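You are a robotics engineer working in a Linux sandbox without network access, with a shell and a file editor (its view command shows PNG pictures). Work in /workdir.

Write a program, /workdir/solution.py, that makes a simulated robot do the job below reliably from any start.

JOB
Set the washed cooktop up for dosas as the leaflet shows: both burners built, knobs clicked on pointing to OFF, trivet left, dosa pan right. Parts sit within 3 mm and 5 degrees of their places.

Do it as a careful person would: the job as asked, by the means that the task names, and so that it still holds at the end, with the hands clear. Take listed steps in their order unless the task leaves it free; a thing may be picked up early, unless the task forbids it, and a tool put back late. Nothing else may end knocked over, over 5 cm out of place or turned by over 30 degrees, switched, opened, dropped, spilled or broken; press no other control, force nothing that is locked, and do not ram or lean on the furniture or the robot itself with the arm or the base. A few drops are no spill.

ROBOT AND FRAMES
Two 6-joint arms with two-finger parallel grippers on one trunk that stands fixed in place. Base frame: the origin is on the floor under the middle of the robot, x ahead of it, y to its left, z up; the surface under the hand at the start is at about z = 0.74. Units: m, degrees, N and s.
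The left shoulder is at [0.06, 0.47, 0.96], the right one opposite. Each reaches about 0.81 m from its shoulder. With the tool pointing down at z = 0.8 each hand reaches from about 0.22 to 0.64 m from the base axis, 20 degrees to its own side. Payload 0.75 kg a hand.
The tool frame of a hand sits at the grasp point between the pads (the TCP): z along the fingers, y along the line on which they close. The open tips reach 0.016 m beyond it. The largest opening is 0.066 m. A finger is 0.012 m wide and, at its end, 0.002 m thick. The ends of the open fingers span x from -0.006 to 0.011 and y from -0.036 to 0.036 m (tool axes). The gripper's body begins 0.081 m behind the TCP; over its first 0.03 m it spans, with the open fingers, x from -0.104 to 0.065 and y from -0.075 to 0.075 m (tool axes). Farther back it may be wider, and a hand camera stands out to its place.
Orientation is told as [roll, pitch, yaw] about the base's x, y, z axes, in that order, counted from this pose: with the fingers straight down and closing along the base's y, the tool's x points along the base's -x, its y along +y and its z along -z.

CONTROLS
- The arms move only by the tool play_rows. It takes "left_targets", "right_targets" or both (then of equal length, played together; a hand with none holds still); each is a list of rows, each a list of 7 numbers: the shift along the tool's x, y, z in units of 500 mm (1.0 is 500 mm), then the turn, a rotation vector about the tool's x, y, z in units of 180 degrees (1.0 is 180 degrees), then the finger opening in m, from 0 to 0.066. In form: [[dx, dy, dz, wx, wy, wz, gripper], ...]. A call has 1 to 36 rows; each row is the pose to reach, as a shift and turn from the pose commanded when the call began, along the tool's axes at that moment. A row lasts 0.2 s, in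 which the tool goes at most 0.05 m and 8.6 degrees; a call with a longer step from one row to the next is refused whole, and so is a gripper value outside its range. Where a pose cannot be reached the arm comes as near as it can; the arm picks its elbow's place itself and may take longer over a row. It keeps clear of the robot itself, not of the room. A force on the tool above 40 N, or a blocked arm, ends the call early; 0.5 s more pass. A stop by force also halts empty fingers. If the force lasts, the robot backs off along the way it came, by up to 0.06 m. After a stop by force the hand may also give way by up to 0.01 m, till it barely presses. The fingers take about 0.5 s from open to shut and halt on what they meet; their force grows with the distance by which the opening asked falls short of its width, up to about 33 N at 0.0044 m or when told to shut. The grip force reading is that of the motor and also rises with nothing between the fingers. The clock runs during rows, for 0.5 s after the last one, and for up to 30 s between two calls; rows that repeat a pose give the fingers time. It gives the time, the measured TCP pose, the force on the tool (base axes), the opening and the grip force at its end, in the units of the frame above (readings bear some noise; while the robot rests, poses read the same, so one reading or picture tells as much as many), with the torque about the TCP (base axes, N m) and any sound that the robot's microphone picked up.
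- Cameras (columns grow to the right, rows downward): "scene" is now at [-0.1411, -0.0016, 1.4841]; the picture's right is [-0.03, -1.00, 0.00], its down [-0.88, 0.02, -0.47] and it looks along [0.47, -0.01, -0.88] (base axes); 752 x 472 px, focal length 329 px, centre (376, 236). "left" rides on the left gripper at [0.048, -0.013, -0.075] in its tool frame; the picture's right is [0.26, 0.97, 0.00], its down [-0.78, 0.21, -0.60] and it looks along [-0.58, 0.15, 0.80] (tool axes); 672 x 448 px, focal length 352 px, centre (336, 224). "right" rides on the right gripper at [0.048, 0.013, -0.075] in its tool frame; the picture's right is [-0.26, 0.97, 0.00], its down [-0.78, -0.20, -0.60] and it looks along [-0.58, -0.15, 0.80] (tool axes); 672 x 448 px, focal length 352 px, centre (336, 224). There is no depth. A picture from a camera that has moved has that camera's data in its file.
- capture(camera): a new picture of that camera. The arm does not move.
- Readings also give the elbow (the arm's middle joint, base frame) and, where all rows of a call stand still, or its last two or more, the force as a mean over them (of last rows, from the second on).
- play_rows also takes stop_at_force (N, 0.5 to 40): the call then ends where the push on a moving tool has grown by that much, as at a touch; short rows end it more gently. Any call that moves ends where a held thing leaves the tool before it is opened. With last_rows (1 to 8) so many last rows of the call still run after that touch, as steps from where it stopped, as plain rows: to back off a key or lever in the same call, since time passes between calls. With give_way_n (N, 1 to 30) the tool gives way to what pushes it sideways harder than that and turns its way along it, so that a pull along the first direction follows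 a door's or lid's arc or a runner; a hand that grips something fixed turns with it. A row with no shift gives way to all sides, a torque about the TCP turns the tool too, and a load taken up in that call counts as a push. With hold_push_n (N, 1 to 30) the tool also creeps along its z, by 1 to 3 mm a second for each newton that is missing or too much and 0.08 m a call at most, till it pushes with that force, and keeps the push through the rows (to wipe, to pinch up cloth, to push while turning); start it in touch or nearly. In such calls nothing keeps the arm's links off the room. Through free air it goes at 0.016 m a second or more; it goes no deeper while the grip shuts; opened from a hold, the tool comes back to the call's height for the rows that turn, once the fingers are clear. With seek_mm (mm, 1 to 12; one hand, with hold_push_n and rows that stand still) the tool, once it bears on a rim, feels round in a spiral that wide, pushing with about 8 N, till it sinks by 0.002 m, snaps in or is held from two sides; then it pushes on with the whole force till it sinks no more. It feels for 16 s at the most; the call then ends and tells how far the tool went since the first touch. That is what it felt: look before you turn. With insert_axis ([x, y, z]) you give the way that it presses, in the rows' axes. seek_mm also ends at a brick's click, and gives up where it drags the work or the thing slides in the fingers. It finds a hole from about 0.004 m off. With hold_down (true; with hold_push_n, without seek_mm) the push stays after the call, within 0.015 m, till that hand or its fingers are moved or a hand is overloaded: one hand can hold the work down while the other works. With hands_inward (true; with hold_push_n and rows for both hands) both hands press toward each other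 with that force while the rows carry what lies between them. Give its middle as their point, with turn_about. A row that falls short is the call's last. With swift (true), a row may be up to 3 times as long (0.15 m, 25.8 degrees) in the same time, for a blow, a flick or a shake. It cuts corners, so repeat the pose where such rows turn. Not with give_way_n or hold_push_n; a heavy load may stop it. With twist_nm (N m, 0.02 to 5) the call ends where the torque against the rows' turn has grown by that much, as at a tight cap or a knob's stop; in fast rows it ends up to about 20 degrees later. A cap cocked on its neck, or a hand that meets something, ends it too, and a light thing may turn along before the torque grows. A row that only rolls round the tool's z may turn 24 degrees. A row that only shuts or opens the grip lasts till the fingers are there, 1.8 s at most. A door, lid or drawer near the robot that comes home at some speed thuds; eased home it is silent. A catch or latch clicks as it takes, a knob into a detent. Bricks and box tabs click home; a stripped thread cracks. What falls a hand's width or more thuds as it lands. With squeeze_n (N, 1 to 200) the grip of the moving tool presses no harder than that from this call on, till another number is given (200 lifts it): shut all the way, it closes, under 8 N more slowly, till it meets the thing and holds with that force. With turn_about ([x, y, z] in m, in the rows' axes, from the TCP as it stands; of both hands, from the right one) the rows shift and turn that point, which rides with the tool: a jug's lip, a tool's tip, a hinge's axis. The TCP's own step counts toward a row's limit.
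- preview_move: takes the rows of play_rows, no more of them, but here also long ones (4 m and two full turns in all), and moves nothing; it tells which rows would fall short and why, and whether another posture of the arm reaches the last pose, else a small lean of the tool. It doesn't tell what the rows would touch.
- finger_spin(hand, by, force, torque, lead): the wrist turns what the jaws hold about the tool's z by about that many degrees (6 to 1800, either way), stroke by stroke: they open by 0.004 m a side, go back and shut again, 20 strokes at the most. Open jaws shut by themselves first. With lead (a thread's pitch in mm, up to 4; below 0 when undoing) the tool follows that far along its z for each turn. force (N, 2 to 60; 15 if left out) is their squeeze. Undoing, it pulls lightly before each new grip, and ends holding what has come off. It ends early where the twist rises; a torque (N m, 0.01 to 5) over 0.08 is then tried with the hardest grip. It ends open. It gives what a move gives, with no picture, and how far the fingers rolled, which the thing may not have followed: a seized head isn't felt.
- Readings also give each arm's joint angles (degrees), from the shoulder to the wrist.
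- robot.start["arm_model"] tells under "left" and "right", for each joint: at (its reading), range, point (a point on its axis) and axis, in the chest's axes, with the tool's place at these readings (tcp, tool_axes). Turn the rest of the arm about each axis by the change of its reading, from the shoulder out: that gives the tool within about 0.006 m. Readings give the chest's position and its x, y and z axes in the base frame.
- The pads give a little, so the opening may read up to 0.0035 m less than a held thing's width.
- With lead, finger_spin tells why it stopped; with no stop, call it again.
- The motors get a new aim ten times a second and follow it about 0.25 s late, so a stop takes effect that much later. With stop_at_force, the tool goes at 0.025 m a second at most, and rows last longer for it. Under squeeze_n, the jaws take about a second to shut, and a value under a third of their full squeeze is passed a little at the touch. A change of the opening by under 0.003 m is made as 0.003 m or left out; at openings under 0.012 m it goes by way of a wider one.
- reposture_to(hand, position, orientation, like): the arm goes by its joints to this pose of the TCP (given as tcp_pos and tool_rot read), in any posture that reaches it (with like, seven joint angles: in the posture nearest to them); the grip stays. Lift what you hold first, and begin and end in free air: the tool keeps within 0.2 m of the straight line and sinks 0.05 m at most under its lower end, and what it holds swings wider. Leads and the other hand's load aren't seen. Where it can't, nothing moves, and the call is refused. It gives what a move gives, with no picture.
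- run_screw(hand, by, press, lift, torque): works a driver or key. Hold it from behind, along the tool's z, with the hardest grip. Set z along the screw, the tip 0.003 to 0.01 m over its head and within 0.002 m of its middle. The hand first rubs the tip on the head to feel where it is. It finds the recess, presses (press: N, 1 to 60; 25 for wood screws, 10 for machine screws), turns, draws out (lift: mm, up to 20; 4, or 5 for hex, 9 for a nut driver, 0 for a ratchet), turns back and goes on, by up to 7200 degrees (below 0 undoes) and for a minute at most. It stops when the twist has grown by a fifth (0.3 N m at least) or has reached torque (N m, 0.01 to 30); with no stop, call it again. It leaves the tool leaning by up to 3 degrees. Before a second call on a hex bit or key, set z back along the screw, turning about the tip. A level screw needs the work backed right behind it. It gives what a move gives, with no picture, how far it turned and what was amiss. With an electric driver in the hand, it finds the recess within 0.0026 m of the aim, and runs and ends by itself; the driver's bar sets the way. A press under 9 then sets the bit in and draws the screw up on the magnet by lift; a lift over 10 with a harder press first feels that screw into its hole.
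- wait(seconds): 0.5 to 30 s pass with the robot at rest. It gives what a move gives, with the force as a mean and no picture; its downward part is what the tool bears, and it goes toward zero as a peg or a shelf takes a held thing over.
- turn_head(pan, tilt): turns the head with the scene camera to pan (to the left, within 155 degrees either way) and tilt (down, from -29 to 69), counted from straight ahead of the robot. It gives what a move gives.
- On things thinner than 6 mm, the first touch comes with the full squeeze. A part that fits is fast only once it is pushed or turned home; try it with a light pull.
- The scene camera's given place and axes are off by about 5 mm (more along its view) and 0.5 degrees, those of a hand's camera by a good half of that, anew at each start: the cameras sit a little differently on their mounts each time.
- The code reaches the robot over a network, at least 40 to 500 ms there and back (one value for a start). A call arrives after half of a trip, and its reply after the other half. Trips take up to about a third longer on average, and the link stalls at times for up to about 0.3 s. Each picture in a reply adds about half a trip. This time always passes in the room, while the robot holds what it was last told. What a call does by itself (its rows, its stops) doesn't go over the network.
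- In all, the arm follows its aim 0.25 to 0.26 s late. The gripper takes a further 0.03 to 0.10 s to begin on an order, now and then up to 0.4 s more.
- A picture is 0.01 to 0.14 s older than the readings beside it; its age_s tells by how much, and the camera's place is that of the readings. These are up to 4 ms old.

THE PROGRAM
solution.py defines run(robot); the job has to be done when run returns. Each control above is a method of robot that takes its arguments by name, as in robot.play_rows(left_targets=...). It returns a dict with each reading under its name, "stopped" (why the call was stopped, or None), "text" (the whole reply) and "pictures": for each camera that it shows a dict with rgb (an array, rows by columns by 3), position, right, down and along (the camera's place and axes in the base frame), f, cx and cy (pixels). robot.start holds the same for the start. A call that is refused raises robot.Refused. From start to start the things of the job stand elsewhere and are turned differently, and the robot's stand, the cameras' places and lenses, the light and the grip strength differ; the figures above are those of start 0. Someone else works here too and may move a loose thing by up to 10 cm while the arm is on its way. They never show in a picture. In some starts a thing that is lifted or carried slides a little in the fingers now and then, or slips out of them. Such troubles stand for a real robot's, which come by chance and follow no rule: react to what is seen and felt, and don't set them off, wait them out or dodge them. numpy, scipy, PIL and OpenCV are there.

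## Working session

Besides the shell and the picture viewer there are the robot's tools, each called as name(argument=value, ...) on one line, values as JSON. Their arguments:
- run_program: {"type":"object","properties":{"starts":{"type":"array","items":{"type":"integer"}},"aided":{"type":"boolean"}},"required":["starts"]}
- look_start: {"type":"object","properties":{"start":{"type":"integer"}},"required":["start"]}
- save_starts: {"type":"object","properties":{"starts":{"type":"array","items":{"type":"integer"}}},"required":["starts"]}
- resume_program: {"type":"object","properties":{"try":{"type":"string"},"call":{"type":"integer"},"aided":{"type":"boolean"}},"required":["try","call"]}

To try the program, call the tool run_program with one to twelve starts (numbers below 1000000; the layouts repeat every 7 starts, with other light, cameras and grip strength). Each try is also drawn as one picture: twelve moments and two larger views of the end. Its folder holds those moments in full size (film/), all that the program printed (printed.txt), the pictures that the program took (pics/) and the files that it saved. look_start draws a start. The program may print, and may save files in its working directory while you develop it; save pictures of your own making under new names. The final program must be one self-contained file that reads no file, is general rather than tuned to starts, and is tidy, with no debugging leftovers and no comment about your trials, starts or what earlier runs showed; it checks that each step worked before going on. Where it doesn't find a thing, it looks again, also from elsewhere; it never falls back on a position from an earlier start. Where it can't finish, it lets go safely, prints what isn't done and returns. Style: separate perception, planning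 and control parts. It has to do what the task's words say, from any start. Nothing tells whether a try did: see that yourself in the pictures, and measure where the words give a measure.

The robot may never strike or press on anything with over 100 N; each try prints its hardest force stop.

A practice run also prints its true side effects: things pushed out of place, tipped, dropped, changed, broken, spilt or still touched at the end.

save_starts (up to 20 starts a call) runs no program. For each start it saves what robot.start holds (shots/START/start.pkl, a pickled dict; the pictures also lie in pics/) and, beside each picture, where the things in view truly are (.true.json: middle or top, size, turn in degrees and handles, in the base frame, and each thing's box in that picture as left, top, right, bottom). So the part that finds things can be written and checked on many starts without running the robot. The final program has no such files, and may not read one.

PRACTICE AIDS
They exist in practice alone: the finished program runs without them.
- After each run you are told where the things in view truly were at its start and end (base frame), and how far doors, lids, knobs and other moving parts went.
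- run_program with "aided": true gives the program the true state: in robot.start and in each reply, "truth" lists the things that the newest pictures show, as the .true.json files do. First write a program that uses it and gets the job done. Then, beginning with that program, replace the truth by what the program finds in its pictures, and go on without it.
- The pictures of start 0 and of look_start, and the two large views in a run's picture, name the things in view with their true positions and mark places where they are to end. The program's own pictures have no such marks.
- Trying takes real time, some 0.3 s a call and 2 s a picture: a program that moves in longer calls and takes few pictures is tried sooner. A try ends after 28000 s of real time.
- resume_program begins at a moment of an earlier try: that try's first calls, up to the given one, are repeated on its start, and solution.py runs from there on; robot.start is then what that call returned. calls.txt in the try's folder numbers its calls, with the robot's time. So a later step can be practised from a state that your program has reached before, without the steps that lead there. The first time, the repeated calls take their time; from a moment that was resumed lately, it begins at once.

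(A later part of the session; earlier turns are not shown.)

```bash
cd /workdir/dev; cat p9_arm.py p5_world.py
```

```text
from p8b_pan import *  #dev

# ======================================================================================
# Control 1: moving the soft arms.
# ======================================================================================

JOINT_STIFFNESS = np.array([0.75, 4.6, 4.0, 0.18, 0.65, 0.18])  # N m a degree
LOAD_FRICTION = np.array([0, 0.44, 0.44, 0, 0, 0])  # of what a load adds to the torque
STILL = np.array([0.07, 0.1, 0.12, 0.06, 0.06, 0.15])  # degrees; a joint that has less to go is left at rest
FAST, CARRY, SLOW, CREEP = 0.035, 0.026, 0.010, 0.004  # m a row


class Setback(Exception):
    """A step didn't go as planned; it may be tried again."""


class Link:
    """The robot's controls, with the newest readings and the sounds that were heard."""

    def __init__(self, robot):
        self.robot, self.readings, self.sounds = robot, robot.start, ""

    def call(self, control, **arguments):
        reply = getattr(self.robot, control)(**arguments)
        log_call(control, arguments, reply)  #dev
        self.sounds += str(reply.get("heard", ""))
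        if "left_tcp_pos" in reply:
            self.readings = reply
        return reply

    def capture(self, camera):
        return Picture(self.call("capture", camera=camera)["pictures"][camera])


class Arm:
    """Leads each joint's aim ahead of where it is to be, by its sag and its friction."""

    def __init__(self, link, hand):
        self.link, self.hand, self.name = link, hand, hand.name
        self.aim = read_tool(link.readings, self.name)
        self.opening = OPEN
        self.load = 0.0
        self.bias, self.extra_friction, self.last_ways = np.zeros((3, 6))

    @property
    def joints(self):
        return self.hand.linkage.joints(read_tool(self.link.readings, self.name))

    @property
    def tool(self):
        return self.hand.tool(self.joints)

    @property
    def gap(self):
        return self.link.readings[self.name + "_finger_gap"]

    def reposture(self, tool):
        angles = Rotation.from_matrix(tool[:3, :3] @ FINGERS_DOWN).as_euler("xyz", degrees=True)
        like = np.insert(self.hand.linkage.joints(tool), 2, 0)
        reply = self.link.call("reposture_to", hand=self.name, position=tool[:3, 3].tolist(),
                               orientation=angles.tolist(), like=like.tolist())
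        self.aim = read_tool(reply, self.name) if reply["stopped"] else tool

    def row(self, aim):
        return [*(difference(self.aim, aim) / np.repeat([0.5, np.pi], 3)).tolist(), self.opening]

    def yielding(self, joints, force):
        """How far the joints give under a force at the TCP."""
        return self.hand.linkage.jacobian(joints).T @ force / DEG / JOINT_STIFFNESS

    def lead(self, joints, ways):
        """How far the aim has to be ahead of joints that move these ways (1, -1, or 0 at rest)."""
        give = self.yielding(joints, self.load * UP) if self.load else np.zeros(6)
        friction = joint_friction(joints) + self.extra_friction + (self.load > 0) * LOAD_FRICTION * np.abs(give)
        return ways * friction - gravity_sag(joints) + self.bias + give

    def aims_along(self, path):
        """The aims that take the joints along a path. At the end they let up, so that the joints don't creep on."""
        ways, aims = np.zeros(6), []
        for index, joints in enumerate(path):
            ahead = path[index:] - joints
            moves = np.abs(ahead) > STILL
            ways = np.where(moves.any(0), np.sign(ahead[moves.argmax(0), range(6)]), ways)
            if index == 0:
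                aims.append(joints + self.lead(joints, 0.6 * ways))
            aims.append(joints + self.lead(joints, ways))
        self.last_ways = ways
        aims += [aims[-1], aims[-1], path[-1] + self.lead(path[-1], 0)]
        return [self.hand.linkage.tool(aim) for aim in aims]

    def learn(self, wanted):
        """Takes what a free move fell short by into the next one."""
        short = (wanted - self.joints) * np.abs(self.last_ways)
        log("  short", wanted - self.joints, self.last_ways.astype(int), "bias", self.bias, "fr", self.extra_friction)  #dev
        self.bias = np.clip(self.bias + short - 0.8 * np.clip(short, -0.5, 0.5), -2, 2)
        self.extra_friction = np.clip(self.extra_friction + 0.1 * np.clip(short, -0.5, 0.5) * self.last_ways, -0.2, 0.4)

    def follow(self, legs, pace, **options):
        follow({self: legs}, pace, **options)

    def glide(self, target, pace, **options):
        self.follow([straight(self.hand, self.tool, target)], pace, **options)

    def settle(self, target, point=(0, 0, 0), tolerance=1.0 * MM, height_tolerance=4 * MM, tries=5):
        """Corrects until a point of the tool is at its place, by the nimble wrist alone where that will do."""
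        allowed = np.array([tolerance, tolerance, height_tolerance, 1.5 * DEG, 1.5 * DEG, 0.7 * DEG])

        def miss(joints):
            tool = self.hand.tool(joints)
            return np.r_[apply(tool, point) - apply(target, point),
                         turn_vector(tool[:3, :3] @ target[:3, :3].T)] / allowed

        stuck = 0
        for _ in range(tries):
            joints = self.joints
            log("  settle", miss(joints) * allowed / U6)  #dev
            if norm(miss(joints)[:2]) < 1 and np.abs(miss(joints)).max() < 1:
                return
            slopes = np.array([miss(joints + 0.01 * step) - miss(joints) for step in np.eye(6)[3:]]).T / 0.01
            goal = joints - np.r_[0, 0, 0, np.linalg.lstsq(slopes, miss(joints), rcond=None)[0]]
            if np.abs(miss(goal)).max() < 0.75:
                self.follow([np.array([joints, goal])], CREEP)
            else:
                self.glide(target, CREEP)
            stuck += norm((miss(self.joints) * allowed)[:3]) > max(4 * MM, 0.75 * norm((miss(joints) * allowed)[:3]))
            if stuck == 2:
                raise Setback("the hand is blocked")
        log("  settle gave up", miss(self.joints) * allowed / U6)  #dev

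    def relax(self):
        """Stops pressing or bearing, and stays where it is."""
        self.load = 0.0
        self.glide(self.tool, CREEP, free=False)

    def set_opening(self, opening, rows=3, **options):
        self.opening = float(np.clip(opening, 0, OPEN))
        return play({self: [self.aim] * rows}, **options)


def play(moves, **options):
    """Plays rows that take each arm through its aims, in calls of the allowed length. Tells why they stopped, if so."""
    steps, previous = [], [arm.aim for arm in moves]
    for aims in zip(*moves.values()):
        strides = [difference(first, last) for first, last in zip(previous, aims)]
        count = 1 + int(max(max(norm(stride[:3]) / 0.048, norm(stride[3:]) / (8.3 * DEG)) for stride in strides))
        steps += [[first @ nudge(stride * (index + 1) / count) for first, stride in zip(previous, strides)]
                  for index in range(count)]
        previous = aims
    link = next(iter(moves)).link
    for first in range(0, len(steps), 36):
        chunks = dict(zip(moves, zip(*steps[first:first + 36])))
        rows = {arm.name + "_targets": [arm.row(aim) for aim in chunk] for arm, chunk in chunks.items()}
        reply = link.call("play_rows", **rows, **options)
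        for arm, chunk in chunks.items():
            arm.aim = read_tool(reply, arm.name) if reply["stopped"] else chunk[-1]
        if reply["stopped"]:
            return reply["stopped"]
    return None


def paced(arms, legs, pace):
    """The joints of legs that these arms go together, one set a row, starting and ending gently."""
    lengths = []
    for arm, leg in zip(arms, legs):
        tools = [arm.hand.linkage.tool(joints) for joints in leg]
        steps = [difference(first, last) for first, last in zip(tools, tools[1:])]
        lengths.append([max(norm(step[:3]), 0.27 * norm(step[3:]), 1e-9) for step in steps])
    rows = np.r_[0, np.cumsum(np.max(lengths, axis=0))] / pace
    count = int(np.ceil(rows[-1] + min(rows[-1], 2)))
    speeds = np.minimum(np.minimum(np.arange(count) + 1, count - np.arange(count)), 3)
    marks = np.cumsum(speeds) / speeds.sum() * rows[-1]
    return [np.array([np.interp(marks, rows, column) for column in leg.T]).T for leg in legs]


def follow(routes, pace, free=True, **options):
    """Moves each arm along its legs of joints. The move is `free` if nothing holds the hands back."""
    if any(leg is None for legs in routes.values() for leg in legs):
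        raise Setback("a pose is out of reach")
    stages = [paced(routes, legs, pace) for legs in zip(*routes.values()) if np.ptp(legs, axis=1).max() > 0.01]
    paths = {arm: np.vstack([arm.joints] + [stage[index] for stage in stages]) for index, arm in enumerate(routes)}
    if stopped := play({arm: arm.aims_along(path) for arm, path in paths.items()}, **options):
        raise Setback(stopped)
    for arm, path in paths.items() if free else ():
        arm.learn(path[-1])
from p4_shapes import *  #dev

# ======================================================================================
# Perception 3: one Kalman filter for the poses of the things and the errors of arms and cameras.
# ======================================================================================

FIT_FLOOR = spread(0.15, 0.05)


def leeway(shape, shift_mm, lean_deg, yaw_deg):
    """The spread of a part's pose; a round part's yaw doesn't matter."""
    return spread(shift_mm, (lean_deg, lean_deg, yaw_deg if shape.period else 0.05))


def slack(held, shift_mm, turn_deg):
    """The spread of a held part's pose, from how it may shift and turn about the fingertips, in tool axes."""
    return carry_spread(spread(shift_mm, turn_deg), inverse(held) @ pose((0.004, 0, 0.008))) + FIT_FLOOR


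class HeadCamera:
    name, least_merit = "scene", 1.3
    prior = spread((5, 5, 8), 0.5)

    def __init__(self):
        self.errors = np.zeros(6)

    def viewpoint(self, picture, errors):
        return picture.camera @ nudge(errors)


class Hand:
    """Where a hand and its camera truly are. `errors` holds the joints' zero offsets, the flex of shoulder
    and elbow, fixed nudges of the arm's foot and tool, and a nudge that only holds near the present posture."""
    least_merit = 1.15
    FOOT, TOOL, LOCAL = slice(8, 14), slice(14, 20), slice(20, 26)
    LOCAL_SPREAD = spread(0.45, 0.15)
    prior = block_diag(np.diag([1.5, 1.3, 1.3, 2.5, 2.5, 3.2, 0.25, 0.3]) ** 2,
                       spread((3, 3, 2), 0.1), spread(0.8, 0.25), LOCAL_SPREAD)

    def __init__(self, name, start):
        self.name, self.side = name, SIDES[name]
        self.linkage = Linkage(self.side, np.add(start["chest position"], start["arm_model"][name]["point"][1]))
        self.told_mount = inverse(read_tool(start, name)) @ Picture(start["pictures"][name]).camera
        self.mount = nominal_mount(self.side)
        self.errors = np.zeros(len(self.prior))
        self.last_joints = np.zeros(6)

    def offsets(self, joints, errors):
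        return errors[:6] + np.r_[0, errors[6:8], 0, 0, 0] * gravity_sag(joints)

    def tool(self, joints, errors=None):
        errors = self.errors if errors is None else errors
        ideal = self.linkage.tool(joints + self.offsets(joints, errors))
        return nudge(errors[self.FOOT]) @ ideal @ nudge(errors[self.TOOL] + errors[self.LOCAL])

    def joints_for(self, tool):
        """The joint readings at which the hand truly has this pose."""
        foot, tip = nudge(self.errors[self.FOOT]), nudge(self.errors[self.TOOL] + self.errors[self.LOCAL])
        ideal = self.linkage.joints(inverse(foot) @ tool @ inverse(tip))
        return ideal - self.offsets(ideal, self.errors)

    def joints_in(self, picture):
        return self.linkage.joints(picture.camera @ inverse(self.told_mount))

    def viewpoint(self, picture, errors):
        return self.tool(self.joints_in(picture), errors) @ self.mount

    def find_mount(self, pictures, gap):
        """Fits the camera's seat to the fingers, which stay dark while the background changes."""
        backdrop = pictures[0].with_pixels(np.percentile([picture.rgb for picture in pictures], 80, axis=0))
        expected = inverse(nominal_mount(self.side))
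        covariance = carry_spread(MOUNT_SPREAD, inverse(expected))
        fit = locate(backdrop, Fingers(gap), expected, covariance, count=6)
        for _ in range(2):
            fit = refine(backdrop, Fingers(gap), fit.pose, expected, covariance, reaches=(8, 5, 3, 2, 1.5, 1.5))
        log("mount", self.name, fit.support, difference(inverse(expected), inverse(fit.pose)) / U6)  #dev
        if fit.support > 0.6:
            self.mount = inverse(fit.pose)
        return fit.support > 0.6


def read_tool(readings, name):
    rotation = Rotation.from_euler("xyz", readings[name + "_tool_rot"], degrees=True).as_matrix()
    return pose(readings[name + "_tcp_pos"], rotation @ FINGERS_DOWN)


@dataclass(eq=False)
class Thing:
    """`pose` is in the base frame (None while unknown), but in the tool frame while a hand holds it."""
    shape: object
    pose: np.ndarray = None
    holder: Hand = None
    prior = np.zeros((6, 6))


@dataclass
class View:
    picture: Picture
    camera: object
    gap: float = 0.0

    @property
    def eye(self):
        return self.camera.viewpoint(self.picture, self.camera.errors)


class World:
    def __init__(self, start, shapes):
        self.head = HeadCamera()
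        self.hands = {name: Hand(name, start) for name in SIDES}
        self.cooktop = Thing(Cooktop())
        self.parts = [Thing(shape) for shape in shapes]
        self.cameras = [self.head, *self.hands.values()]
        members = self.cameras + [self.cooktop] + self.parts
        ends = np.cumsum([len(member.prior) for member in members])
        self.span = {member: np.arange(end - len(member.prior), end) for member, end in zip(members, ends)}
        self.covariance = block_diag(*(member.prior for member in members))

    @property
    def table_height(self):
        return self.cooktop.pose[2, 3] - Cooktop.ABOVE_TABLE

    def put(self, thing, where, covariance, holder=None):
        """Starts a thing's estimate afresh. That of a free part is relative to the cooktop."""
        thing.pose, thing.holder = where, holder
        own, cooktop = self.span[thing], self.span[self.cooktop]
        free = holder is None and thing is not self.cooktop
        tie = adjoint(inverse(where) @ self.cooktop.pose) if free else np.zeros((6, 6))
        self.covariance[own, :] = tie @ self.covariance[cooktop, :]
        self.covariance[:, own] = self.covariance[:, cooktop] @ tie.T
        self.loosen(thing, covariance)

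    def loosen(self, thing, covariance):
        self.covariance[np.ix_(self.span[thing], self.span[thing])] += covariance

    def fade_local_error(self, hand, joints):
        kept = np.exp(-np.abs(joints - hand.last_joints).max() / 30)
        hand.last_joints = joints
        hand.errors[hand.LOCAL] *= kept
        local = self.span[hand][hand.LOCAL]
        self.covariance[local, :] *= kept
        self.covariance[:, local] *= kept
        self.covariance[np.ix_(local, local)] += (1 - kept ** 2) * hand.LOCAL_SPREAD

    def view(self, picture, camera, gap=0.0):
        if camera is not self.head:
            self.fade_local_error(camera, camera.joints_in(picture))
            picture.blocked = widened(Fingers(gap).cover(picture, inverse(camera.mount)), 4)
        return View(picture, camera, gap)

    def relative(self, view, thing, errors):
        """The thing's pose in the camera's frame."""
        if thing.holder is not None:
            return inverse(thing.holder.mount) @ thing.pose
        return inverse(view.camera.viewpoint(view.picture, errors)) @ thing.pose

    def predict(self, view, thing):
        """Where the thing should show, how sure that is, and how it depends on the filter's state."""
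        errors = view.camera.errors
        expected = self.relative(view, thing, errors)
        slopes = np.zeros((6, len(self.covariance)))
        slopes[:, self.span[thing]] = np.eye(6)
        if thing.holder is None:
            for index, step in zip(self.span[view.camera], np.eye(len(errors)) * 1e-5):
                slopes[:, index] = difference(expected, self.relative(view, thing, errors + step)) / 1e-5
        return expected, slopes @ self.covariance @ slopes.T + FIT_FLOOR, slopes

    def hidden(self, view, top, counts):
        """The pixels where the robot, or one of the things that count, may cover what ends at the height `top`."""
        mask, from_base = np.zeros_like(view.picture.blocked), inverse(view.eye)
        for other in filter(counts, [self.cooktop] + self.parts):
            if other.pose is None or other.holder not in (None, view.camera):
                continue
            placed = other.pose if other.holder is None else view.eye @ inverse(other.holder.mount) @ other.pose
            for hull in other.shape.hulls:
                points = apply(placed, hull)
                if points[:, 2].max() > top - 0.002 and not (other is self.cooktop and top > placed[2, 3] - 0.02):
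                    paint_hull(mask, view.picture, apply(from_base, points))
        if top < PLATFORM[0, 2] - 0.01:
            paint_hull(mask, view.picture, apply(from_base, PLATFORM))
        return widened(mask, 2) | view.picture.blocked

    def share_in_sight(self, view, thing):
        """How much of the thing's outline the picture should show."""
        expected = self.relative(view, thing, view.camera.errors)
        if expected[2, 3] < 0.02:
            return 0.0
        outline = thing.shape.outline(inverse(expected)[:3, 3])
        return len(Trace(view.picture, outline, expected, self.mask_for(view, thing)).pixels) / max(len(outline), 1)

    def mask_for(self, view, thing):
        expected = self.relative(view, thing, view.camera.errors)
        return self.hidden(view, (view.eye @ expected)[2, 3] + thing.shape.height, lambda other: other is not thing)

    def match(self, view, thing):
        """How well the thing's outline fits the picture, without taking anything in."""
        return locate(view.picture, thing.shape, *self.predict(view, thing)[:2], self.mask_for(view, thing)).merit

    def observe(self, view, thing, strictness=1.0):
        """Looks for the thing where it is expected and, if it shows there, takes in what is seen."""
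        expected, covariance, slopes = self.predict(view, thing)
        mask = self.mask_for(view, thing)
        fit = locate(view.picture, thing.shape, expected, covariance, mask)
        good = fit.support >= strictness * thing.shape.least_support and fit.length >= 12 and fit.surprise < 5.5
        log_fit(self, view, thing, expected, fit, mask, good)  #dev
        if not good:
            return None
        if fit.surprise > 0.5 and norm(difference(expected, fit.pose)[:3]) > 5 * MM:
            self.correct(self.covariance @ slopes.T @ np.linalg.solve(covariance, difference(expected, fit.pose)))
            expected, covariance, slopes = self.predict(view, thing)
            fit = refine(view.picture, thing.shape, fit.pose, expected, covariance, mask, (2, 1.5))
        gain = self.covariance @ slopes.T @ np.linalg.inv(covariance)
        self.correct(gain @ difference(expected, fit.pose))
        self.covariance -= gain @ (covariance - fit.covariance) @ gain.T
        self.covariance = (self.covariance + self.covariance.T) / 2
        return fit

    def correct(self, step):
        for camera in self.cameras:
            camera.errors += step[self.span[camera]]
        for thing in [self.cooktop] + self.parts:
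            if thing.pose is not None:
                thing.pose = thing.pose @ nudge(step[self.span[thing]])
```

```bash
cd /workdir/dev; cat p8b_pan.py p6_search.py devlog.py
```

```text
from p8_grips import *  #dev

# ======================================================================================
# Planning 3: the pan. It takes two hands to bear it, but it lies where only the right one reaches.
# So that hand drags it to the mouth of the lane in front of the cooktop, stands it on its rim and
# pushes it up the lane, the table bearing it all the while. Then both hands lift it.
# The pan's x points to the ear that the right hand pinches.
# ======================================================================================

LANE_MOUTH = (PLATFORM[:, 0].max() + 0.155, -0.52)
LAUNCH_YAW, LANE_YAW, MEETING_Y = -73, -83, -0.16
RIM_GRIPS = grips((112, 0, 14.5), 90, 4.7, 15, (0, -15, 15, -30, 30), lean=47, depth=8)
RIM_GRIP = grips((112, 0, 14.5), 90, 4.7, 24, (0,), lean=47, depth=11)[0].turned(205)
WEDGE = 35


def ear_pinch(wedge):
    """The tool's pose for pinching the ear from its side. While the pan lies flat the hand has to come from
    above, with the ear wedged aslant between the fingers; it squares up as the pan is stood on its rim."""
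    square = rot_y(-3.4) @ rot_z(200) @ rot_x(90)
    axes, overlap = square @ rot_x(wedge), 0.032
    gap = overlap * math.tan(wedge * DEG) + 0.004 / math.cos(wedge * DEG)
    edge = np.array([0.15, 0, 0.0205]) - 0.021 * square[:, 2]
    return pose(edge + axes @ ((0, gap / 2, overlap) - FINGERTIP), axes)


EAR_PINCH = Grip([ear_pinch(0)], ear_pinch(0), [ear_pinch(0)], 4.5 * MM, 18 * MM, 0.0)
WEDGED_PINCH = replace(EAR_PINCH, taking=[ear_pinch(WEDGE)], opening=34 * MM)


def launch_pose(world):
    return flat_pose(*LANE_MOUTH, world.table_height, LAUNCH_YAW)


def at_launch(world, where):
    miss = difference(launch_pose(world), where)
    return norm(miss[:2]) < 0.018 and abs(miss[5]) < 10 * DEG


def sliding(*corners):
    """Flat poses close together, from each of these to the next."""
    path = [corners[0]]
    for first, last in zip(corners, corners[1:]):
        shift, swing = (last - first)[:3, 3], wrap(yaw_of(last) - yaw_of(first))
        path += [flat_pose(*(first[:3, 3] + share * shift), yaw_of(first) + share * swing)
                 for share in stepped(0, 1, 1 + int(norm(shift) / 0.03 + abs(swing) / 12))]
    return path


def reach_along(hand, relief, path, grip):
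    """For how many of the pan's poses the hand can keep a grip, and at what cost."""
    cost, count = stance_cost(hand, relief, [path[0] @ grip.holding], grip.opening), 0
    while np.isfinite(cost) and count < len(path):
        tool = path[count] @ grip.holding
        if joint_margin(hand.joints_for(tool)) < 3 or room(relief, tool, grip.opening) < 0.01:
            break
        count += 1
    for count in range(count, 1, -1):
        tools = [step @ grip.holding for step in path[:count]]
        last = stance_cost(hand, relief, tools[-1:], grip.opening)
        if np.isfinite(last) and leg_through(hand, tools) is not None:
            return count, grip.cost + cost + last
    return 0, np.inf


def plan_drag(world, pan):
    """The grip on the rim and the pan's path that bring it nearest to the lane's mouth."""
    relief, hand, goal = Relief(world, [pan]), world.hands["right"], launch_pose(world)
    x, y, z = goal[:3, 3]
    wide = [flat_pose(x + 0.08, y - 0.02, z, yaw_of(end)) for end in (pan.pose, goal)]
    aside = shifted(pan.pose, (0, -0.05, 0))
    for corners in ([], wide, [aside, *wide]) if pan.pose[0, 3] < x + 0.06 else (wide, [aside, *wide]):
        path = sliding(pan.pose, *corners, goal)
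        if any(relief.above(apply(step, pan.shape.skin), 0.005).min() < -0.004 for step in path[1:]):
            continue
        options = [grip.turned(angle) for angle in range(0, 360, 15) if abs(wrap(angle, 180)) > 25 for grip in RIM_GRIPS]
        reaches = [reach_along(hand, relief, path, grip) for grip in options]
        best = min(range(len(options)), key=lambda index: reaches[index][1] - 2 * reaches[index][0]
                   - 20 * (reaches[index][0] == len(path)))
        if reaches[best][0]:
            return options[best], path[:reaches[best][0]]
    return None


def attitude(yaw, pitch, roll):
    """The pan's axes with the pinched ear raised by `pitch` and the side toward the hand by `roll`."""
    return rot_z(yaw) @ rot_y(-pitch) @ rot_x(-roll)


def standing(shape, x, y, floor, *angles):
    """The pan's pose with its lowest point at the height `floor`."""
    axes = attitude(*angles)
    return pose((x, y, floor - (shape.skin @ axes[2]).min()), axes)


def rolled(shape, start, floor, attitudes):
    """The pan's poses as it rolls through these attitudes without sliding."""
    path = [start]
    for axes in attitudes:
        low = shape.skin[np.argmin(shape.skin @ (axes + path[-1][:3, :3])[2])]
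        x, y, _ = apply(path[-1], low) - axes @ low
        path.append(pose((x, y, floor - (shape.skin @ axes[2]).min()), axes))
    return path[1:]


def stepped(first, last, count):
    return np.linspace(first, last, count + 1)[1:]


def plan_rearing(world, pan):
    """The load on the hand and its pose, for each step of standing the pan on its rim and pushing it up the lane."""
    corners = ((0, 0), (20, 20), (45, 45), (45, 88), (-10, 88))
    here, yaw = pan.pose, yaw_of(pan.pose)
    steps = [(0.0, here @ ear_pinch(WEDGE))]
    for first, last, load in zip(corners, corners[1:], (6.5, 6.0, 2.0, 0.0)):
        angles = stepped(first, last, 10)
        path = rolled(pan.shape, here, world.table_height, [attitude(yaw, *pair) for pair in angles])
        steps += [(load, step @ ear_pinch(max(WEDGE - roll, 0))) for step, (_, roll) in zip(path, angles)]
        here = path[-1]
    lane = (PLATFORM[:, 0].max() + apply(world.cooktop.pose, (Cooktop.FRONT, 0, 0))[0]) / 2 - 0.01
    path = [standing(pan.shape, x, y, world.table_height, heading, *corners[-1])
            for x, y, heading in stepped((*here[:2, 3], yaw), (lane, MEETING_Y, LANE_YAW), 16)]
    return steps + [(-3.0, step @ EAR_PINCH.holding) for step in path]


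def plan_carry(pan, goal):
    """The pan's poses from the lane to a place over its goal: up, and then across while it is levelled."""
    yaw, pitch, roll = Rotation.from_matrix(pan.pose[:3, :3]).as_euler("ZYX", degrees=True) * [1, -1, -1]
    first = np.array([*pan.pose[:2, 3], apply(pan.pose, pan.shape.skin)[:, 2].min(), yaw, pitch, roll])
    last = np.array([*goal[:2, 3], goal[2, 3] + 0.03, yaw_of(goal), 0, 0])
    lifted = np.r_[first[:2], last[2] + 0.006, (first[3:] * 4 + last[3:]) / 5]
    return [[standing(pan.shape, *step) for step in stepped(a, b, 12)] for a, b in ((first, lifted), (lifted, last))]


def nearest(poses, here):
    return int(np.argmin([norm(difference(here, other) * np.repeat([1, 0.15], 3)) for other in poses]))
from p5_world import *  #dev

# ======================================================================================
# Perception 4: searching a picture for parts whose place isn't known.
# ======================================================================================

TABLE_X, TABLE_Y, TILE = (0.15, 0.95), (-0.8, 0.7), 0.1


@dataclass
class Sighting:
    shape: Part
    pose: np.ndarray
    merit: float


def floors(world, points):
    """The height of the table or the cooktop at these points."""
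    x, y, _ = apply(inverse(world.cooktop.pose), points).T
    on_top = (Cooktop.FRONT < x) & (x < Cooktop.BACK) & (np.abs(y) < Cooktop.HALF_WIDTH)
    return world.table_height + on_top * Cooktop.ABOVE_TABLE


def scan_tile(world, view, shape, middle, mask):
    """The best-matching (score, pose) of a shape within one tile of the table or the cooktop."""
    picture, from_base = view.picture, inverse(view.eye)
    pixel_size = norm(apply(from_base, middle)) / picture.focal
    radius = int(np.clip(np.rint(3.2 * MM / pixel_size), 1, 5))
    steps = np.linspace(-TILE / 2, TILE / 2, int(TILE / (1.5 * radius * pixel_size)) + 2)
    places = middle + block(steps, steps, (0,))
    places = places[np.abs(floors(world, places) - middle[2]) < MM]
    places = places[picture.shows(picture.project(apply(from_base, places)), picture.blocked * 0, border=-60)]
    best = (0.0, None)
    for yaw in shape.scan_turns if len(places) else ():
        placed = from_base @ flat_pose(*middle, yaw)
        trace = Trace(picture, shape.outline(inverse(placed)[:3, 3]), placed, whole=True, most=90)
        if len(trace.pixels) < 8:
            continue
        pixels = picture.project(np.float32(trace.points) + np.float32((places - middle) @ from_base[:3, :3].T)[:, None])
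        seen = picture.shows(pixels, mask) * trace.weight / trace.weight.sum()
        scores = (edge_strength(picture, trace, pixels, radius) * seen).sum(1) / np.maximum(seen.sum(1), 0.7)
        if scores.max() > best[0]:
            best = (scores.max(), flat_pose(*places[scores.argmax()], yaw))
    return best


def sight(view, shape, near, mask):
    """Fits the shape close to a pose, whichever way it is turned."""
    covariance = spread((4, 4, 2), (0.6, 0.6, 8 if shape.period else 0.1))
    fits = [locate(view.picture, shape, inverse(view.eye) @ near @ flat_pose(0, 0, 0, yaw), covariance, mask, count=2)
            for yaw in range(0, shape.period or 1, 30)]
    fit = max(fits, key=lambda fit: fit.merit)
    whole = Trace(view.picture, shape.outline(inverse(fit.pose)[:3, 3]), fit.pose, whole=True).weight.sum()
    found = view.eye @ fit.pose
    merit = fit.support * min(fit.length / (0.6 * whole + 1e-6), 1) / shape.least_support
    return Sighting(shape, flat_pose(*found[:2, 3], near[2, 3], yaw_of(found)), merit)


def search(world, view, shape, near=None, reach=0.17, count=4):
    """Sightings of a shape anywhere in the picture, or within `reach` of a point."""
    tiles = block(np.arange(*TABLE_X, TILE), np.arange(*TABLE_Y, TILE), (0,)) + [TILE / 2, TILE / 2, 0]
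    if near is not None:
        tiles = tiles[np.hypot(*(tiles - near)[:, :2].T) < reach + TILE / 2]
    levels = {height: world.hidden(view, height + shape.height, lambda thing: thing is world.cooktop)
              for height in (world.table_height, world.cooktop.pose[2, 3])}
    peaks = [(*scan_tile(world, view, shape, tile + height * UP, mask), mask)
             for tile in tiles for height, mask in levels.items()
             if norm(tile + height * UP - view.eye[:3, 3]) < 14 * shape.radius + 0.6]
    tried, sightings = [], []
    for score, where, mask in sorted(peaks, key=lambda peak: -peak[0]):
        if score < 0.2 or len(tried) == count or taken(world, shape, where):
            continue
        if all(norm((where - other)[:3, 3]) > 0.015 for other in tried):
            found = sight(view, shape, where, mask)
            tried.append(found.pose)
            log("  sighting", shape.name, found.pose[:3, 3] / MM, score, found.merit)  #dev
            rivals = {type(part.shape): part.shape for part in world.parts
                      if 0.7 < part.shape.radius / shape.radius < 1.4 and type(part.shape) is not type(shape)}
            if found.merit >= view.camera.least_merit and all(
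                    sight(view, rival, found.pose, mask).merit < found.merit for rival in rivals.values()):
                sightings.append(found)
    return sorted(sightings, key=lambda sighting: -sighting.merit)


def taken(world, shape, where):
    """Whether a known part already lies there."""
    return any(norm((part.pose - where)[:2, 3]) < 0.55 * (part.shape.radius + shape.radius)
               and (type(part.shape) is type(shape) or abs(part.pose[2, 3] - where[2, 3]) < 0.004)
               for part in world.parts if part.pose is not None and part.holder is None)


def discover(world, view, near=None):
    """Searches a picture for the parts that are missing."""
    for kind in dict.fromkeys(type(part.shape) for part in world.parts if part.pose is None):
        missing = [part for part in world.parts if part.pose is None and type(part.shape) is kind]
        for sighting in search(world, view, missing[0].shape, near, count=2 + len(missing)):
            if missing and not taken(world, sighting.shape, sighting.pose):
                world.put(missing[0], sighting.pose, leeway(sighting.shape, (8, 8, 1.5), 0.4, 4))
                if world.observe(view, missing[0]):
                    log("found", sighting.shape.name, missing[0].pose[:3, 3] / MM, yaw_of(missing[0].pose), sighting.merit)  #dev
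                    missing.pop(0)
                else:
                    missing[0].pose = None
import numpy as np, pickle, time, cv2, os
np.set_printoptions(suppress=True,linewidth=220,precision=2)
U6=np.r_[[.001]*3,[np.pi/180]*3]
S=dict(f=None,calls=[],n=0,t=0,fits=0,draw=False,stdout=False,keep=False,start=None)
def fmt(a): return '%.3g'%a if isinstance(a,(float,np.floating)) and abs(a)<100 else '%.0f'%a if isinstance(a,(float,np.floating)) else str(a)
def log(*a):
    s='[%d %.0fs] '%(S['n'],S['t'])+' '.join(map(fmt,a))
    if S['stdout']: print(s)
    if S['f']: S['f'].write(s+'\n'); S['f'].flush()
def log_call(name,k,r):
    S['n']+=1; S['t']=r.get('time_s',S['t'])
    if S['keep']: S['calls'].append((name,k,r))
    if 'truth' in r: S['truth']=r['truth']
    if r.get('stopped'): log('STOP',name,r['stopped'])
    for l in r.get('text','').split('\n'):
        if any(w in l.lower() for w in ('sound','heard','click','thud','short','microph')): log('  >',l[:200])
def log_save():
    if S['keep']: pickle.dump(S['calls'],open('log.pkl','wb'))
    if 'obs' in S: pickle.dump(S['obs'],open('obs.pkl','wb'))
def log_fit(world,view,thing,expected,fit,mask,good):
    from p0_geometry import difference
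    log('  fit',view.camera.name,thing.shape.name,'held' if thing.holder else '','OK' if good else 'BAD','sup',fit.support,'len',round(fit.length),'sur',fit.surprise,difference(expected,fit.pose)/U6,'sd',np.sqrt(np.diag(fit.covariance))/U6)
    if thing.shape.name=='dosa pan' and S['draw']: S.setdefault('obs',[]).append(dict(n=S['n'],rgb=view.picture.rgb,f=view.picture.focal,c=view.picture.centre,expected=expected,pose=fit.pose,mask=mask,eye=view.eye,cam=view.camera.name,truth=S.get('truth'),cook=world.cooktop.pose.copy()))
    if S['draw']:
        from viz import overlay
        t0=time.process_time()
        os.makedirs('fits',exist_ok=True); a=overlay(view.picture,[(thing.shape,fit.pose,mask)],1.5)
        cv2.imwrite('fits/%03d_%s%s.jpg'%(S['n'],thing.shape.name.replace(' ','_'),'' if good else '_BAD'),a[:,:,::-1])
NAMES={'Cup':'burner cup','Tray':'washed drip tray','Crown':'brass burner crown','Support':'washed pan support','Trivet':'washed trivet','Pan':'washed dosa pan','Knob':'cooktop knob'}
def log_truth(crew,part,label):
    if 'truth' not in S: return
    from p0_geometry import apply,yaw_of,lean_of,wrap
    P=part.pose
    if part.holder is not None: P=[a for a in crew.arms if a.hand is part.holder][0].tool@P
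    kind=type(part.shape).__name__; c=apply(P,(0,0,part.shape.height/2))
    T=[t for t in S['truth'] if t['name']==NAMES[kind]]
    if not T: return log('TRUTH',label,'not in view')
    t=min(T,key=lambda t:np.linalg.norm(c-t['centre'])); yaw=t['yaw']+(90 if kind=='Knob' else 0)
    if 'off' in S and part.holder is not None:
        from p0_geometry import inverse
        T=inverse(P@inverse(part.pose)); log('INHAND',label,'true',apply(T,np.array(t['centre'])+S['off'])*1000,'est',apply(T,c)*1000)
    if label=='before': S['off']=c-t['centre']
    log('TRUTH',label,kind,np.array(t['centre'])*1000,'z',np.array(t['foot_top_z'])*1000,'yaw',yaw,'tilt',t['tilt'],'| est-true',(c-t['centre'])*1000,'dyaw',wrap(yaw_of(P)-yaw,part.shape.period) if part.shape.period else 0,'lean',lean_of(P))

def checkpoint(crew):
    if not S['keep']: return
    r=crew.link.robot; crew.link.robot=None; rd=crew.link.readings; crew.link.readings={k:v for k,v in rd.items() if k!='pictures'}
    pickle.dump((S['n'],crew),open('state_%03d.pkl'%S['n'],'wb')); crew.link.robot=r; crew.link.readings=rd; log('CHECKPOINT',S['n'])
def resumed(robot,run,n):
    import glob
    S['n'],crew=pickle.load(open(glob.glob('/workdir/runs/'+run+'*')[0]+'/state_%03d.pkl'%n,'rb')); crew.link.robot=robot; return crew

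def log_misfit(c,place):
    from p0_geometry import inverse,yaw_of,lean_of,wrap
    m=inverse(c.world.cooktop.pose@place.seat)@place.part.pose; p=place.kind.period
    log('MISFIT',place.name,m[:3,3]*1000,'lean',lean_of(m),'yaw',wrap(yaw_of(m),p) if p else 0); log_truth(c,place.part,'left')
```

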